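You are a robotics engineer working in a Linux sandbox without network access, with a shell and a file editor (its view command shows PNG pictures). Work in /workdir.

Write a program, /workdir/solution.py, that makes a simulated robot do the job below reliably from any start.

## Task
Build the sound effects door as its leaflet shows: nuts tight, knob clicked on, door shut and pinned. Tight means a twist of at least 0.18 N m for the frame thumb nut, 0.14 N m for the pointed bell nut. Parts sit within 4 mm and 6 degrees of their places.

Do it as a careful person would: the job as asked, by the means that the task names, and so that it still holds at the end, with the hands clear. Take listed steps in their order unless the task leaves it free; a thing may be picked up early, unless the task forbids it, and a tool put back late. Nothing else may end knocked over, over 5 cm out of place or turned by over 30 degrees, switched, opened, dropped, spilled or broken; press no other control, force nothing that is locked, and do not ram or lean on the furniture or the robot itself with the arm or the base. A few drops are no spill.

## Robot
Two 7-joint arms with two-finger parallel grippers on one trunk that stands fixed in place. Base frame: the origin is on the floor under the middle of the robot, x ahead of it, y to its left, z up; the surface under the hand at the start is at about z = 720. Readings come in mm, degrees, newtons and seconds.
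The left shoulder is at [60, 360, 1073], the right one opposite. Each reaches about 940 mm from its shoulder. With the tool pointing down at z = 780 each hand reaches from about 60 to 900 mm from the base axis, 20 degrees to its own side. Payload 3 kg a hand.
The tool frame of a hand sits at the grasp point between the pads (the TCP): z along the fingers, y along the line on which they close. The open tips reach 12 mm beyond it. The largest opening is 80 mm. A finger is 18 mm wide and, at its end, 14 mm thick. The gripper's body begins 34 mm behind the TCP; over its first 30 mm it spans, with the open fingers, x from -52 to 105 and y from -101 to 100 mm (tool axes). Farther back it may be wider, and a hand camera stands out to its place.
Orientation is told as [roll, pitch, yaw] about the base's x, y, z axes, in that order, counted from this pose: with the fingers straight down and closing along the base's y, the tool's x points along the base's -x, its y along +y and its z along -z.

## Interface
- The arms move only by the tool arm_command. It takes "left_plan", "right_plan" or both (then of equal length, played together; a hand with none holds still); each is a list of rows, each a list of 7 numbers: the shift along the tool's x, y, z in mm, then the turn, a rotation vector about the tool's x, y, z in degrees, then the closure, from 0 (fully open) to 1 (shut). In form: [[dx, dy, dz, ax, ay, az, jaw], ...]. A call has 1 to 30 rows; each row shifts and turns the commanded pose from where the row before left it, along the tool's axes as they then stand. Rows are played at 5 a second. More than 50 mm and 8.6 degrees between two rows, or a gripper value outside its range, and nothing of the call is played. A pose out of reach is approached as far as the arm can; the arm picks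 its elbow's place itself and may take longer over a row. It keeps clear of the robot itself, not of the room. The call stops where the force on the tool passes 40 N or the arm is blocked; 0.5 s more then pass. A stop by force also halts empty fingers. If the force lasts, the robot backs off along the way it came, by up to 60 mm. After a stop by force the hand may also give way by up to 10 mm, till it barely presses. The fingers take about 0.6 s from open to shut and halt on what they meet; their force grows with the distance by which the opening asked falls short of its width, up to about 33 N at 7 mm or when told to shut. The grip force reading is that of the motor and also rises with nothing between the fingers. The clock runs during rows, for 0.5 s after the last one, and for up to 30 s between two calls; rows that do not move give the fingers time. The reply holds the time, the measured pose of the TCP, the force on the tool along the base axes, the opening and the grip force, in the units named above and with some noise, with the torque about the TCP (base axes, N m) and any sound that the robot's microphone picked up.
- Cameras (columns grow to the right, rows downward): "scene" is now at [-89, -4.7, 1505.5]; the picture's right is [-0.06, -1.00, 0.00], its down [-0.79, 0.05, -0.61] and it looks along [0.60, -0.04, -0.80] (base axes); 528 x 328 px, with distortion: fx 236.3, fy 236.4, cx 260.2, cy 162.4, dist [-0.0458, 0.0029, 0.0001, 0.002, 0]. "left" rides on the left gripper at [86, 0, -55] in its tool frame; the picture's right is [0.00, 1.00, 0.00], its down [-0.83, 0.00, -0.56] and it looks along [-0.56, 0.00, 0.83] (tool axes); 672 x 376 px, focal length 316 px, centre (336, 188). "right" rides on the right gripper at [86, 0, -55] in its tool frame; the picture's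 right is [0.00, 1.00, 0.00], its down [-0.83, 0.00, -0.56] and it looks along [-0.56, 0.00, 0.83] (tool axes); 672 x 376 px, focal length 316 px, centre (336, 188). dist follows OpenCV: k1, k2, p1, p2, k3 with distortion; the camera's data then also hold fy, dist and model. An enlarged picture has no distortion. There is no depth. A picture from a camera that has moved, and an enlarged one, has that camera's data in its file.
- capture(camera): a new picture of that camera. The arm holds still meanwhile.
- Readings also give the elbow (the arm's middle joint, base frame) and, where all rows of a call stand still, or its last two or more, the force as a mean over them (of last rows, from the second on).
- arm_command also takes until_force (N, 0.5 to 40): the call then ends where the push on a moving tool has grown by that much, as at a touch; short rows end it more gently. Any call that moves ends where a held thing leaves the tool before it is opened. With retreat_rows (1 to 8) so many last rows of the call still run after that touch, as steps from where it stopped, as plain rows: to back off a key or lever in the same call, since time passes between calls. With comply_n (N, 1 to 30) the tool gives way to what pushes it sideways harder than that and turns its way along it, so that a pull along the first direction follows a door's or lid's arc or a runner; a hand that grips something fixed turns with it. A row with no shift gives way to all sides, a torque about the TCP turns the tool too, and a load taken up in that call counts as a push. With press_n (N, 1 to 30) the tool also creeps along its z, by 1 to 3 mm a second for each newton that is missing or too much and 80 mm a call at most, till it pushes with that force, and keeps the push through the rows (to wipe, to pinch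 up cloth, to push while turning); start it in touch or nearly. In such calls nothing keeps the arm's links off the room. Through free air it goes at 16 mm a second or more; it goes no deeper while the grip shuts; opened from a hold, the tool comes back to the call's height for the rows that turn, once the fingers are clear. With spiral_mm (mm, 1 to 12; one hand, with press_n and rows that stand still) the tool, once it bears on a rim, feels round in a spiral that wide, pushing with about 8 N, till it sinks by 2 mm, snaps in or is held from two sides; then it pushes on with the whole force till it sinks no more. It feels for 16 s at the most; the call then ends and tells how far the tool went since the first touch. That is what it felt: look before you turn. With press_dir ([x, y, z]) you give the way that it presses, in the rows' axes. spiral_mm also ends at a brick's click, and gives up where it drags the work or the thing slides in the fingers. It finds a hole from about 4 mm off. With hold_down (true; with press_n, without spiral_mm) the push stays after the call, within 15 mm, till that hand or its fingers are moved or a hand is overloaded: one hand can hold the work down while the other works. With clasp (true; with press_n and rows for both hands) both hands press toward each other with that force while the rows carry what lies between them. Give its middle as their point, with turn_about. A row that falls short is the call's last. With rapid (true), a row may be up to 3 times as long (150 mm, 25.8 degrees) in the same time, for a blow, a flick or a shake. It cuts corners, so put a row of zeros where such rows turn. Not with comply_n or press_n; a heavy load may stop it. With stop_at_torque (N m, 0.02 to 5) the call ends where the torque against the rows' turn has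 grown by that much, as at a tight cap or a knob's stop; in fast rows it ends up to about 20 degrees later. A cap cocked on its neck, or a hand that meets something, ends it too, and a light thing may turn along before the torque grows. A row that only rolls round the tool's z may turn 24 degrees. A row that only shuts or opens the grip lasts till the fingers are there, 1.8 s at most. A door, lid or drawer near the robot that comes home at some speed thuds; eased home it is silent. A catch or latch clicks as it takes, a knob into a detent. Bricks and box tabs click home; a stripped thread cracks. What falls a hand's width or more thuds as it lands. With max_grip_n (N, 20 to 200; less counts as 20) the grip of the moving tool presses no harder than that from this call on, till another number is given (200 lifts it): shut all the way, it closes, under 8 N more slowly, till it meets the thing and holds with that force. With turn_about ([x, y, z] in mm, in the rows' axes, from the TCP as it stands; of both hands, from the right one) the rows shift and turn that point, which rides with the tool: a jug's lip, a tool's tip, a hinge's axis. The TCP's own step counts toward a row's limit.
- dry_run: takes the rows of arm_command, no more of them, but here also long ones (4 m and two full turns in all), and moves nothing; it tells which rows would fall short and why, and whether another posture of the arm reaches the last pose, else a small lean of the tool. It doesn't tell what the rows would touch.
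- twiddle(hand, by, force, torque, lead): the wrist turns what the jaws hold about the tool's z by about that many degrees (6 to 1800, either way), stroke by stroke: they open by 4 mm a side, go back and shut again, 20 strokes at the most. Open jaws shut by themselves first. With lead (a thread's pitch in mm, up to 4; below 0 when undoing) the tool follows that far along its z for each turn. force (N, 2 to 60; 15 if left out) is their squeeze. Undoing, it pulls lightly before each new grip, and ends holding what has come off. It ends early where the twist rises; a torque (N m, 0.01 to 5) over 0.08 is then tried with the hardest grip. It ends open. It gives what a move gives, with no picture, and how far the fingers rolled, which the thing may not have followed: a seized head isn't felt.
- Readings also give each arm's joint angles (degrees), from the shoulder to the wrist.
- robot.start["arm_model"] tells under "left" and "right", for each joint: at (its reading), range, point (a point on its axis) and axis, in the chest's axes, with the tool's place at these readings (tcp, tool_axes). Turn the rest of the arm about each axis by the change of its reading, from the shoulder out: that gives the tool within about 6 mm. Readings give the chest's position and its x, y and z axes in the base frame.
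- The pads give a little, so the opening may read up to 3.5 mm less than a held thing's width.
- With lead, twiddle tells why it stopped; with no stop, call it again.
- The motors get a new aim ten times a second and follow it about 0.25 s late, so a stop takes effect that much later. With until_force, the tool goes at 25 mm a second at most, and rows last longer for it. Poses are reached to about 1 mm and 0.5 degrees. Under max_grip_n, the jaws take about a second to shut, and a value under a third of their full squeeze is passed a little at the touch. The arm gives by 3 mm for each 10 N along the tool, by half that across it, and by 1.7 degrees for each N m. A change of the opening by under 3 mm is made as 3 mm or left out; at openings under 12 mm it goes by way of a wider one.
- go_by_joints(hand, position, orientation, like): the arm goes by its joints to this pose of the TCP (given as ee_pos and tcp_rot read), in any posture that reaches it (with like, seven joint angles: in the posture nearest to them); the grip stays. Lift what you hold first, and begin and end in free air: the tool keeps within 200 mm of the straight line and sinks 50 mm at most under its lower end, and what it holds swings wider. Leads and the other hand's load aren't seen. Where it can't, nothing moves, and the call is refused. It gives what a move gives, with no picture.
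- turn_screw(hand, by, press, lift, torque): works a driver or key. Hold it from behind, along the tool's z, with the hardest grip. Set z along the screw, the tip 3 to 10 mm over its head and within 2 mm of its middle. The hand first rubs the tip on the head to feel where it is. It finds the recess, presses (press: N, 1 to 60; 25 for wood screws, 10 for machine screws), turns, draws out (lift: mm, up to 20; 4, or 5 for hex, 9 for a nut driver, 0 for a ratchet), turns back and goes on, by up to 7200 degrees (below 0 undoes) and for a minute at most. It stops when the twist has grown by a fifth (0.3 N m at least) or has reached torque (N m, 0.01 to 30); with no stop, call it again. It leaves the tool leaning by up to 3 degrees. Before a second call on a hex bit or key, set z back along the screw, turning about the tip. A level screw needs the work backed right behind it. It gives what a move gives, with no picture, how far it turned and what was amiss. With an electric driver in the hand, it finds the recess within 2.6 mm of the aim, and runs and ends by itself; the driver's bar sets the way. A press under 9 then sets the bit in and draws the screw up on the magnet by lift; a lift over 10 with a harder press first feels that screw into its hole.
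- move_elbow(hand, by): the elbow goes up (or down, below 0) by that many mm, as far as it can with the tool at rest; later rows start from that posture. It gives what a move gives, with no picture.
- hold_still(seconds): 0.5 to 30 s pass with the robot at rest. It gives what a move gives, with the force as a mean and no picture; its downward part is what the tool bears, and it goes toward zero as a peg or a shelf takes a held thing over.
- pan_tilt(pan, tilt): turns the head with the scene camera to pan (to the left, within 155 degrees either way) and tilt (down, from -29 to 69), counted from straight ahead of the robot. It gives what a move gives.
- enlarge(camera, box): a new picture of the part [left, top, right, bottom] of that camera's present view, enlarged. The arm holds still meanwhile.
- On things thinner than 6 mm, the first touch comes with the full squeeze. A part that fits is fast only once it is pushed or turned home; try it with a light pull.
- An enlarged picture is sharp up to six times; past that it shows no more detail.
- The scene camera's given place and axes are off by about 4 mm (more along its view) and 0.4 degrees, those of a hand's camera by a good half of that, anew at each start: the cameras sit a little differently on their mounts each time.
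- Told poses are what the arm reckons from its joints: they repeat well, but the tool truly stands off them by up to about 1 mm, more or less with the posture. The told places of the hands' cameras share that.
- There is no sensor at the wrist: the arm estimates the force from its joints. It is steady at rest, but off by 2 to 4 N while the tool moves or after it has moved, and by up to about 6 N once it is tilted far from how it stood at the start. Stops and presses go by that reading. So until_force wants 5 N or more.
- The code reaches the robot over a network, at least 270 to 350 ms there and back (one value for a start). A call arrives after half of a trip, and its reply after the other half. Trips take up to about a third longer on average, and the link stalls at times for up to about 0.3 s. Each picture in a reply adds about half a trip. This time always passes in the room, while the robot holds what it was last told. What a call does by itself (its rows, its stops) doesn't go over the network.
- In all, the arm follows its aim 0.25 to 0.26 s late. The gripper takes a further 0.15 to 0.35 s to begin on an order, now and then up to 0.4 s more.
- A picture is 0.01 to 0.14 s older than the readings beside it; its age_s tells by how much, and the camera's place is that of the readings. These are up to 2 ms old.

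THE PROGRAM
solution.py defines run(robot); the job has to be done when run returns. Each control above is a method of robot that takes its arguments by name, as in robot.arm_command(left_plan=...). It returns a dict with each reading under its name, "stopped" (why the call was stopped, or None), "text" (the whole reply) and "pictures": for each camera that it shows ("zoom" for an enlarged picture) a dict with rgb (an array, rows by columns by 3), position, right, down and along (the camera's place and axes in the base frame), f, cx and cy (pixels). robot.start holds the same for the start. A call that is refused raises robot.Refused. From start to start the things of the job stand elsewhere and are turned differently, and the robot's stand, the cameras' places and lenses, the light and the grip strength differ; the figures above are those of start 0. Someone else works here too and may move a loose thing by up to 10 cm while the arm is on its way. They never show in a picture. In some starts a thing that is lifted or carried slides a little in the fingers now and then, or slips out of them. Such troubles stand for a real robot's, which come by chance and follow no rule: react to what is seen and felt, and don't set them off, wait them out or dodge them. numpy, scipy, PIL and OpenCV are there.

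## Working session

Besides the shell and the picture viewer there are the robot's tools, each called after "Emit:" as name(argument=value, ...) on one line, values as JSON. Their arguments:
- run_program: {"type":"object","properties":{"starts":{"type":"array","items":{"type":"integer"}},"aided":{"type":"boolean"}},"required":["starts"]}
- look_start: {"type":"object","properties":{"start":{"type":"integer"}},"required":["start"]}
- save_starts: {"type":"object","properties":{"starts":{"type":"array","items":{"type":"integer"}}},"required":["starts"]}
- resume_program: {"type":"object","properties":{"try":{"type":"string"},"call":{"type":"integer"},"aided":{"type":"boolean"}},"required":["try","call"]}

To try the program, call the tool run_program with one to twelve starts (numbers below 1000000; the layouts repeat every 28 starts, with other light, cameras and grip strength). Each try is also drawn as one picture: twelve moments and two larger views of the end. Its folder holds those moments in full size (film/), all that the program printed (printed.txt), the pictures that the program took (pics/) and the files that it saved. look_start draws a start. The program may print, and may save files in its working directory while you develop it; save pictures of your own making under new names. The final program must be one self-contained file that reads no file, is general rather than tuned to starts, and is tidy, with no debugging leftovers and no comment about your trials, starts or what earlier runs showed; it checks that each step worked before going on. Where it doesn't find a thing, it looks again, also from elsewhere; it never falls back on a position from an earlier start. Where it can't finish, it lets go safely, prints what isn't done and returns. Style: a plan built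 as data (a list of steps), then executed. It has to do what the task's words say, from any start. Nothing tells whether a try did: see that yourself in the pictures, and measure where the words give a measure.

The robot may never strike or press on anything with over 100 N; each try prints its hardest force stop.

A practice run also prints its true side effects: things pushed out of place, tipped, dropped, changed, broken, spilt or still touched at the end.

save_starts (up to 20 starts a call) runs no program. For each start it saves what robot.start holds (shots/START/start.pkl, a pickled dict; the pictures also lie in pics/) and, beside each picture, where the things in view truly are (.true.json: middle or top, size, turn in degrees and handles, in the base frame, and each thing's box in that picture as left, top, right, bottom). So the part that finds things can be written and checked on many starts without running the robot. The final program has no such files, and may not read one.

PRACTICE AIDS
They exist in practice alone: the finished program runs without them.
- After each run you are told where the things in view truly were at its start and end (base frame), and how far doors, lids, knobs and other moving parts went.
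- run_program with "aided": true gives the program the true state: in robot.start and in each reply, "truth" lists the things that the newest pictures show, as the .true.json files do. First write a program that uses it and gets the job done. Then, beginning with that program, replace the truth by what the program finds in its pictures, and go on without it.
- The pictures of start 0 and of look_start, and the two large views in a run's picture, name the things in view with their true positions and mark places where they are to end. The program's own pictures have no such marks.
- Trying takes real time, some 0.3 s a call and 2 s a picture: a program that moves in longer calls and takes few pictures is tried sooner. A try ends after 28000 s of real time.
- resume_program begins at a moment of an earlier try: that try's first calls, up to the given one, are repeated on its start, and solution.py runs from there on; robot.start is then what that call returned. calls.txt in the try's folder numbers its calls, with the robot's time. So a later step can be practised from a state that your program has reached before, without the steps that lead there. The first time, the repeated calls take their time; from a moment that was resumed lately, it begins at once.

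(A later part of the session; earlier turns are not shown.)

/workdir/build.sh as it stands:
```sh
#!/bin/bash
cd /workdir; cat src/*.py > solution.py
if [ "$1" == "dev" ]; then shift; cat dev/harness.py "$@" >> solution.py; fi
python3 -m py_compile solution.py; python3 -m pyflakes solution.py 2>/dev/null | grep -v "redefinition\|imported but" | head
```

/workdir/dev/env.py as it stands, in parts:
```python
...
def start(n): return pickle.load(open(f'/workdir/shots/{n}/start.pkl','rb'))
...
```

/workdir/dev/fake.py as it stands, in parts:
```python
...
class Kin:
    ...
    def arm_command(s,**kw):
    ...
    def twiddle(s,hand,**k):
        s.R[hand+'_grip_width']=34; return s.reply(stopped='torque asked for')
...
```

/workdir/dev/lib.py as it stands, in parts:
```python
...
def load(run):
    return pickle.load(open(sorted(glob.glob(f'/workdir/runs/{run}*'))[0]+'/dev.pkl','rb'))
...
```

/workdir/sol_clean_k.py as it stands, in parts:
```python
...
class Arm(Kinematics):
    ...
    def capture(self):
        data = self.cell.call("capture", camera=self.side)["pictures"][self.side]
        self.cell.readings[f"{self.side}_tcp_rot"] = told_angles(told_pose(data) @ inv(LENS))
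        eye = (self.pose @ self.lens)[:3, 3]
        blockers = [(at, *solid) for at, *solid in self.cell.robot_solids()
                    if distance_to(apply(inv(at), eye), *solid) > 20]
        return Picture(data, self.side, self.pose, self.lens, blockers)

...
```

Emit:
resume_program(try="040_start175", call=517, aided=true)

```text
start 175: the program ran to its end; ended at 1843 s after 26 calls; force stops 0; side effects: none; picture: runs/054_start175/film.png
truly, at the start (base frame, mm): door plinth middle [610.0, 106.0, 740.0], turned -129.0 degrees; hinge post middle [712.0, 230.0, 741.0], turned -130.0 degrees; latch post middle [424.0, -43.0, 745.0], turned -139.0 degrees; small door middle [597.0, -156.0, 806.0], turned -118.0 degrees; lintel middle [481.0, -17.0, 746.0], turned -43.0 degrees; bell dome middle [837.0, 286.0, 729.0], turned -133.0 degrees; locking pin middle [719.0, -22.0, 727.0], turned -37.0 degrees; china door knob middle [527.0, 229.0, 733.0], turned 59.0 degrees; frame thumb nut middle [823.0, 102.0, 727.0], turned -120.0 degrees; frame thumb nut middle [443.0, 155.0, 727.0], turned -54.0 degrees; pointed bell nut middle [710.0, -91.0, 731.0], turned -38.0 degrees; slotted door rest middle [608.0, -160.0, 732.0], turned -118.0 degrees; door leaflet middle [897.0, -136.0, 853.0], turned -130.0 degrees; pin block middle [788.0, 46.0, 735.0], turned -135.0 degrees
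truly, at the end (base frame, mm): door plinth middle [610.0, 105.0, 740.0], turned -130.0 degrees; hinge post middle [661.0, 153.0, 842.0], turned -130.0 degrees; latch post middle [572.0, 51.0, 842.0], turned -130.0 degrees; small door middle [606.0, 105.0, 842.0], turned -130.0 degrees; lintel middle [622.0, 95.0, 951.0], turned 51.0 degrees; bell dome middle [627.0, 98.0, 957.0], turned 177.0 degrees; locking pin middle [559.0, 62.0, 859.0], turned 52.0 degrees; china door knob middle [580.0, 91.0, 821.0], turned 50.0 degrees; frame thumb nut middle [578.0, 41.0, 951.0], turned -88.0 degrees; frame thumb nut middle [667.0, 148.0, 950.0], turned -7.0 degrees; pointed bell nut middle [622.0, 95.0, 978.0], turned -36.0 degrees; pin block middle [788.0, 46.0, 735.0], turned -135.0 degrees; slotted door rest middle [608.0, -160.0, 732.0], turned -118.0 degrees; door leaflet middle [897.0, -136.0, 853.0], turned -130.0 degrees
, 107.5] 32.7
undone [('door plin', -129.0, [610.0, 106.0, 740.0], 0), ('bell dome', 177.0, [627.0, 99.0, 957.0], 2), ('pointed b', -73.0, [622.0, 97.0, 979.0], 0)]
    None [622.3, 96.9, 984.4] [0.6, 0.0, 107.5] [2.5, -0.7, 0.3] 67.7 0.0
    None [622.3, 96.9, 984.4] [0.6, 0.0, 107.5] [2.5, -0.7, 0.2] 67.7 0.1
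    None [622.1, 96.7, 962.5] [0.6, 0.0, 107.5] [-0.2, -1.8, 0.6] 67.7 0.0
    None [622.5, 97.0, 962.8] [0.5, 0.0, 107.5] [1.3, 0.3, 1.1] 58.1 0.7
 w58 [('door plin', -129.0, [610.0, 106.0, 740.0], 0), ('bell dome', 177.0, [626.0, 100.0, 957.0], 2), ('pointed b', -73.0, [621.0, 97.0, 979.0], 0)]
    None [622.9, 97.4, 962.9] [0.3, -0.1, 107.6] [2.8, 1.9, 2.5] 56.1 2.3
 w55 [('door plin', -129.0, [610.0, 106.0, 740.0], 0), ('bell dome', 177.0, [625.0, 100.0, 957.0], 2), ('pointed b', -73.0, [621.0, 97.0, 979.0], 0)]
    None [623.7, 97.4, 963.2] [0.6, -0.3, 107.6] [4.2, 2.5, 0.7] 52.8 2.9
 w52 [('door plin', -129.0, [610.0, 106.0, 740.0], 0), ('bell dome', 177.0, [624.0, 100.0, 957.0], 2), ('pointed b', -73.0, [620.0, 98.0, 979.0], 1)]
    None [624.0, 97.2, 963.6] [0.4, 0.1, 107.5] [5.6, 1.5, 2.5] 50.2 4.0
 w49 [('door plin', -129.0, [610.0, 105.0, 740.0], 0), ('bell dome', 177.0, [624.0, 100.0, 957.0], 2), ('pointed b', -73.0, [619.0, 97.0, 979.0], 1)]
    None [624.2, 96.8, 963.6] [0.3, -0.1, 107.3] [9.0, 1.1, 1.0] 48.8 26.2
 w0 [('door plin', -130.0, [610.0, 105.0, 740.0], 0), ('bell dome', 177.0, [623.0, 99.0, 958.0], 2), ('pointed b', -73.0, [618.0, 97.0, 979.0], 1)]
    None [625.2, 96.6, 963.5] [0.5, -0.1, 107.3] [0.7, -0.6, -0.6] 67.7 0.0
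 open [('door plin', -130.0, [610.0, 105.0, 740.0], 0), ('bell dome', 177.0, [627.0, 98.0, 957.0], 2), ('pointed b', -73.0, [622.0, 95.0, 979.0], 0)]
    None [622.6, 96.8, 983.7] [0.5, -0.1, 107.8] [1.2, -1.0, 1.6] 67.7 0.1
    None [622.6, 96.9, 984.1] [0.5, -0.1, 107.8] [0.5, 0.1, 1.7] 30.7 0.1
the twist at the wrist rose to the torque asked for 302.0
tight [('door plin', -130.0, [610.0, 105.0, 740.0], 0), ('bell dome', 177.0, [627.0, 98.0, 957.0], 2), ('pointed b', -36.0, [622.0, 96.0, 978.0], 0)]
the twist at the wrist rose to the torque asked for 1.0
tight [('door plin', -130.0, [610.0, 105.0, 740.0], 0), ('bell dome', 177.0, [626.0, 98.0, 957.0], 2), ('pointed b', -36.0, [622.0, 96.0, 978.0], 0)]
the twist at the wrist rose to the torque asked for 1.0
tight [('door plin', -130.0, [610.0, 105.0, 740.0], 0), ('bell dome', 177.0, [627.0, 98.0, 957.0], 2), ('pointed b', -36.0, [622.0, 95.0, 978.0], 0)]
```

```bash
cd /workdir; cat runs/054_start175/printed.txt | cut -c1-220
```

```text
begin [('door plin', -129.0, [610.0, 106.0, 740.0], 0), ('bell dome', 177.0, [627.0, 100.0, 957.0], 1), ('pointed b', -71.0, [622.0, 97.0, 978.0], 0)]
, tilt: [1.5, 48.1]
fingers rolled: -360.0
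strokes: 5 None [622.3, 96.9, 984.4] [0.6, 0.0, 107.5] 32.7
undone [('door plin', -129.0, [610.0, 106.0, 740.0], 0), ('bell dome', 177.0, [627.0, 99.0, 957.0], 2), ('pointed b', -73.0, [622.0, 97.0, 979.0], 0)]
    None [622.3, 96.9, 984.4] [0.6, 0.0, 107.5] [2.5, -0.7, 0.3] 67.7 0.0
    None [622.3, 96.9, 984.4] [0.6, 0.0, 107.5] [2.5, -0.7, 0.2] 67.7 0.1
    None [622.1, 96.7, 962.5] [0.6, 0.0, 107.5] [-0.2, -1.8, 0.6] 67.7 0.0
    None [622.5, 97.0, 962.8] [0.5, 0.0, 107.5] [1.3, 0.3, 1.1] 58.1 0.7
 w58 [('door plin', -129.0, [610.0, 106.0, 740.0], 0), ('bell dome', 177.0, [626.0, 100.0, 957.0], 2), ('pointed b', -73.0, [621.0, 97.0, 979.0], 0)]
    None [622.9, 97.4, 962.9] [0.3, -0.1, 107.6] [2.8, 1.9, 2.5] 56.1 2.3
 w55 [('door plin', -129.0, [610.0, 106.0, 740.0], 0), ('bell dome', 177.0, [625.0, 100.0, 957.0], 2), ('pointed b', -73.0, [621.0, 97.0, 979.0], 0)]
    None [623.7, 97.4, 963.2] [0.6, -0.3, 107.6] [4.2, 2.5, 0.7] 52.8 2.9
 w52 [('door plin', -129.0, [610.0, 106.0, 740.0], 0), ('bell dome', 177.0, [624.0, 100.0, 957.0], 2), ('pointed b', -73.0, [620.0, 98.0, 979.0], 1)]
    None [624.0, 97.2, 963.6] [0.4, 0.1, 107.5] [5.6, 1.5, 2.5] 50.2 4.0
 w49 [('door plin', -129.0, [610.0, 105.0, 740.0], 0), ('bell dome', 177.0, [624.0, 100.0, 957.0], 2), ('pointed b', -73.0, [619.0, 97.0, 979.0], 1)]
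    None [624.2, 96.8, 963.6] [0.3, -0.1, 107.3] [9.0, 1.1, 1.0] 48.8 26.2
 w0 [('door plin', -130.0, [610.0, 105.0, 740.0], 0), ('bell dome', 177.0, [623.0, 99.0, 958.0], 2), ('pointed b', -73.0, [618.0, 97.0, 979.0], 1)]
    None [625.2, 96.6, 963.5] [0.5, -0.1, 107.3] [0.7, -0.6, -0.6] 67.7 0.0
 open [('door plin', -130.0, [610.0, 105.0, 740.0], 0), ('bell dome', 177.0, [627.0, 98.0, 957.0], 2), ('pointed b', -73.0, [622.0, 95.0, 979.0], 0)]
    None [622.6, 96.8, 983.7] [0.5, -0.1, 107.8] [1.2, -1.0, 1.6] 67.7 0.1
    None [622.6, 96.9, 984.1] [0.5, -0.1, 107.8] [0.5, 0.1, 1.7] 30.7 0.1
the twist at the wrist rose to the torque asked for 302.0
tight [('door plin', -130.0, [610.0, 105.0, 740.0], 0), ('bell dome', 177.0, [627.0, 98.0, 957.0], 2), ('pointed b', -36.0, [622.0, 96.0, 978.0], 0)]
the twist at the wrist rose to the torque asked for 1.0
tight [('door plin', -130.0, [610.0, 105.0, 740.0], 0), ('bell dome', 177.0, [626.0, 98.0, 957.0], 2), ('pointed b', -36.0, [622.0, 96.0, 978.0], 0)]
the twist at the wrist rose to the torque asked for 1.0
tight [('door plin', -130.0, [610.0, 105.0, 740.0], 0), ('bell dome', 177.0, [627.0, 98.0, 957.0], 2), ('pointed b', -36.0, [622.0, 95.0, 978.0], 0)]
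```

```bash
cd /workdir; cat > dev/pop.py <<'E'
import numpy as np
FORCE=15; OFF=2.0; N=60
def run(robot):
    def st():
        r=robot.capture(camera='scene'); T={t['name']:t for t in r['truth']}
        return np.subtract(T['bell dome']['centre'],T['pointed bell nut']['centre'])[:2],T['bell dome']['yaw'],np.array(T['pointed bell nut']['centre'])
    rng=np.random.default_rng(1); r=robot.start; out=[]
    for i in range(N):
        d,y,c=st(); out.append(f'{d[0]:.0f},{d[1]:.0f}/{y:.0f}')
        if np.hypot(*d)>3: print('POP at',i); break
        a=np.radians(r['right_tcp_rot'][2]); ex=-np.array([np.cos(a),np.sin(a)]); ey=np.array([-np.sin(a),np.cos(a)])
        m=c[:2]-np.array(r['right_ee_pos'][:2])+ey*OFF*(-1)**i
        robot.arm_command(right_plan=[[float(m@ex),float(m@ey),0,0,0,0,1-33/80]])
        r=robot.twiddle(hand='right',by=12,force=FORCE,torque=.196); out[-1]+=f"s{r['strokes']:.0f}"
    print(*out, r['clock']-robot.start['clock'])
E
cp dev/pop.py solution.py
```

```text
(no output)
```

Emit:
resume_program(try="040_start175", call=510, aided=true)

```text
start 175: the program ran to its end; ended at 2099 s after 180 calls; force stops 0; side effects: none; picture: runs/055_start175/film.png
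truly, at the start (base frame, mm): door plinth middle [610.0, 106.0, 740.0], turned -129.0 degrees; hinge post middle [712.0, 230.0, 741.0], turned -130.0 degrees; latch post middle [424.0, -43.0, 745.0], turned -139.0 degrees; small door middle [597.0, -156.0, 806.0], turned -118.0 degrees; lintel middle [481.0, -17.0, 746.0], turned -43.0 degrees; bell dome middle [837.0, 286.0, 729.0], turned -133.0 degrees; locking pin middle [719.0, -22.0, 727.0], turned -37.0 degrees; china door knob middle [527.0, 229.0, 733.0], turned 59.0 degrees; frame thumb nut middle [823.0, 102.0, 727.0], turned -120.0 degrees; frame thumb nut middle [443.0, 155.0, 727.0], turned -54.0 degrees; pointed bell nut middle [710.0, -91.0, 731.0], turned -38.0 degrees; slotted door rest middle [608.0, -160.0, 732.0], turned -118.0 degrees; door leaflet middle [897.0, -136.0, 853.0], turned -130.0 degrees; pin block middle [788.0, 46.0, 735.0], turned -135.0 degrees
truly, at the end (base frame, mm): door plinth middle [610.0, 105.0, 740.0], turned -129.0 degrees; hinge post middle [661.0, 153.0, 842.0], turned -129.0 degrees; latch post middle [573.0, 51.0, 842.0], turned -129.0 degrees; small door middle [606.0, 106.0, 842.0], turned -130.0 degrees; lintel middle [622.0, 96.0, 951.0], turned 51.0 degrees; bell dome middle [622.0, 95.0, 957.0], turned -172.0 degrees; locking pin middle [559.0, 63.0, 859.0], turned 52.0 degrees; china door knob middle [580.0, 91.0, 821.0], turned 50.0 degrees; frame thumb nut middle [578.0, 41.0, 950.0], turned -88.0 degrees; frame thumb nut middle [667.0, 149.0, 950.0], turned -7.0 degrees; pointed bell nut middle [622.0, 96.0, 979.0], turned 58.0 degrees; pin block middle [788.0, 46.0, 735.0], turned -135.0 degrees; slotted door rest middle [608.0, -160.0, 732.0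], turned -118.0 degrees; door leaflet middle [897.0, -136.0, 853.0], turned -130.0 degrees
1,0/-172s1 1,0/-172s1 1,0/-172s1 0,1/-172s1 1,1/-172s1 1,0/-172s1 1,0/-172s1 1,0/-172s1 0,0/-172s1 0,-1/-172s1 0,-1/-172s1 1,0/-172s1 0,0/-172s1 0,0/-172s1 0,0/-172s1 0,0/-172s1 0,0/-172s1 0,0/-172s1 0,0/-172s1 0,0/-172s1 0,0/-172s1 0,0/-172s1 0,0/-172s1 0,0/-172s1 0,0/-172s1 0,0/-172s1 0,-1/-172s1 0,-1/-172s1 0,-1/-172s1 0,0/-172s1 0,-1/-172s1 0,0/-172s1 0,-1/-172s1 0,0/-172s1 -1,-1/-172s1 0,-1/-172s1 0,-1/-172s1 0,0/-172s1 0,-1/-172s1 0,0/-172s1 0,0/-172s1 0,-1/-172s1 0,-1/-172s1 0,-1/-172s1 0,-1/-172s1 0,-1/-172s1 0,-1/-172s1 0,-1/-172s1 -1,-1/-172s1 0,-1/-172s1 0,-1/-172s1 0,-1/-172s1 0,-1/-172s1 0,-1/-172s1 0,-1/-172s1 0,-1/-172s1 0,-1/-172s1 0,0/-172s1 0,-1/-172s1 0,-1/-172s1 503.9999999999998
```

```bash
cd /workdir; ls runs/049_start175/film; cat runs/049_start175/calls.txt | tail -5; ls runs/049_start175/pics
```

```text
00_1513s.png
01_1513s.png
02_1594s.png
03_1594s.png
04_1594s.png
05_1594s.png
06_1635s.png
07_1635s.png
08_1635s.png
09_1635s.png
10_1636s.png
11_1636s.png
510 1595.2 s arm_command
511 1634.6 s twiddle
512 1634.9 s capture
513 1635.4 s capture
514 1635.9 s enlarge
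566_scene.json
566_scene.png
567_right.json
567_right.png
568_zoom.json
568_zoom.png
```

```bash
cd /workdir; cat > solution.py <<'E'
import numpy as np
def run(robot):
    def yaw(tag):
        r=robot.capture(camera='scene')
        print(tag,[(t['name'][:9],t['yaw'],t['centre'],t.get('tilt')) for t in r['truth'] if 'bell' in t['name']])
    for by in (360,):
        r=robot.twiddle(hand='right',by=by,lead=1.0,torque=1.4*0.14); print(r['clock'],r['stopped'],r.get('strokes'),r['right_ee_pos'],r['right_tcp_rot'],r['right_ft_force'],r['right_joint angles']); yaw('  ')
    print(robot.start['right_joint angles'])
E
python3 - <<'E'
import pickle
s=pickle.load(open('/workdir/shots/0/start.pkl','rb'))
print(s['arm_model']['right']['range'], s['arm_model']['left']['range'])
E
```

```text
[[-164.0, 164.0], [-99.0, 99.0], [-164.0, 164.0], [6.0, 174.0], [-164.0, 164.0], [-33.0, 179.0], [-209.0, 119.0]] [[-164.0, 164.0], [-99.0, 99.0], [-164.0, 164.0], [6.0, 174.0], [-164.0, 164.0], [-33.0, 179.0], [-209.0, 119.0]]
```

Emit:
resume_program(try="040_start175", call=510, aided=true)

```text
start 175: the program ran to its end; ended at 1625 s after 2 calls; force stops 0; side effects: none; picture: runs/056_start175/film.png
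truly, at the start (base frame, mm): door plinth middle [610.0, 106.0, 740.0], turned -129.0 degrees; hinge post middle [712.0, 230.0, 741.0], turned -130.0 degrees; latch post middle [424.0, -43.0, 745.0], turned -139.0 degrees; small door middle [597.0, -156.0, 806.0], turned -118.0 degrees; lintel middle [481.0, -17.0, 746.0], turned -43.0 degrees; bell dome middle [837.0, 286.0, 729.0], turned -133.0 degrees; locking pin middle [719.0, -22.0, 727.0], turned -37.0 degrees; china door knob middle [527.0, 229.0, 733.0], turned 59.0 degrees; frame thumb nut middle [823.0, 102.0, 727.0], turned -120.0 degrees; frame thumb nut middle [443.0, 155.0, 727.0], turned -54.0 degrees; pointed bell nut middle [710.0, -91.0, 731.0], turned -38.0 degrees; slotted door rest middle [608.0, -160.0, 732.0], turned -118.0 degrees; door leaflet middle [897.0, -136.0, 853.0], turned -130.0 degrees; pin block middle [788.0, 46.0, 735.0], turned -135.0 degrees
truly, at the end (base frame, mm): door plinth middle [610.0, 106.0, 740.0], turned -129.0 degrees; hinge post middle [661.0, 154.0, 842.0], turned -129.0 degrees; latch post middle [573.0, 52.0, 842.0], turned -129.0 degrees; small door middle [605.0, 107.0, 842.0], turned -130.0 degrees; lintel middle [622.0, 97.0, 952.0], turned 51.0 degrees; bell dome middle [622.0, 98.0, 957.0], turned -172.0 degrees; locking pin middle [558.0, 63.0, 859.0], turned 53.0 degrees; china door knob middle [579.0, 92.0, 821.0], turned 51.0 degrees; frame thumb nut middle [578.0, 42.0, 951.0], turned -88.0 degrees; frame thumb nut middle [666.0, 150.0, 951.0], turned -7.0 degrees; pointed bell nut middle [622.0, 97.0, 980.0], turned 47.0 degrees; pin block middle [788.0, 46.0, 735.0], turned -135.0 degrees; slotted door rest middle [608.0, -160.0, 732.0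], turned -118.0 degrees; door leaflet middle [897.0, -136.0, 853.0], turned -130.0 degrees
1623.9 None 4 [621.4, 97.8, 985.1] [0.1, 0.7, 50.7] [1.3, -0.7, 0.6] [29.1, 37.5, 13.7, 77.6, -9.1, 66.6, -6.9]
   [('bell dome', -172.0, [622.0, 98.0, 957.0], 0), ('pointed b', 47.0, [622.0, 97.0, 980.0], 0)]
[29.6, 37.3, 13.2, 77.7, -9.1, 66.4, -6.9]
```

```bash
cd /workdir; sed -i 's/for by in (360,)/for by in (470,)/' solution.py
```

```text
(no output)
```

Emit:
resume_program(try="040_start175", call=510, aided=true)

```text
start 175: the program ran to its end; ended at 1626 s after 2 calls; force stops 0; side effects: none; picture: runs/057_start175/film.png
truly, at the start (base frame, mm): door plinth middle [610.0, 106.0, 740.0], turned -129.0 degrees; hinge post middle [712.0, 230.0, 741.0], turned -130.0 degrees; latch post middle [424.0, -43.0, 745.0], turned -139.0 degrees; small door middle [597.0, -156.0, 806.0], turned -118.0 degrees; lintel middle [481.0, -17.0, 746.0], turned -43.0 degrees; bell dome middle [837.0, 286.0, 729.0], turned -133.0 degrees; locking pin middle [719.0, -22.0, 727.0], turned -37.0 degrees; china door knob middle [527.0, 229.0, 733.0], turned 59.0 degrees; frame thumb nut middle [823.0, 102.0, 727.0], turned -120.0 degrees; frame thumb nut middle [443.0, 155.0, 727.0], turned -54.0 degrees; pointed bell nut middle [710.0, -91.0, 731.0], turned -38.0 degrees; slotted door rest middle [608.0, -160.0, 732.0], turned -118.0 degrees; door leaflet middle [897.0, -136.0, 853.0], turned -130.0 degrees; pin block middle [788.0, 46.0, 735.0], turned -135.0 degrees
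truly, at the end (base frame, mm): door plinth middle [610.0, 106.0, 740.0], turned -129.0 degrees; hinge post middle [661.0, 154.0, 842.0], turned -129.0 degrees; latch post middle [573.0, 52.0, 842.0], turned -129.0 degrees; small door middle [605.0, 107.0, 842.0], turned -130.0 degrees; lintel middle [622.0, 97.0, 952.0], turned 51.0 degrees; bell dome middle [622.0, 98.0, 957.0], turned -172.0 degrees; locking pin middle [558.0, 63.0, 859.0], turned 53.0 degrees; china door knob middle [579.0, 92.0, 821.0], turned 51.0 degrees; frame thumb nut middle [578.0, 42.0, 951.0], turned -88.0 degrees; frame thumb nut middle [666.0, 150.0, 950.0], turned -7.0 degrees; pointed bell nut middle [622.0, 97.0, 980.0], turned -63.0 degrees; pin block middle [788.0, 46.0, 735.0], turned -135.0 degrees; slotted door rest middle [608.0, -160.0, 732.0], turned -118.0 degrees; door leaflet middle [897.0, -136.0, 853.0], turned -130.0 degrees
1625.1 None 4 [621.4, 97.8, 984.7] [-0.3, 0.2, -59.6] [1.7, -1.4, -1.0] [42.0, 36.5, -3.9, 78.4, 2.8, 65.5, 97.3]
   [('bell dome', -172.0, [622.0, 98.0, 957.0], 0), ('pointed b', -63.0, [622.0, 97.0, 980.0], 0)]
[29.6, 37.3, 13.2, 77.7, -9.1, 66.4, -6.9]
```

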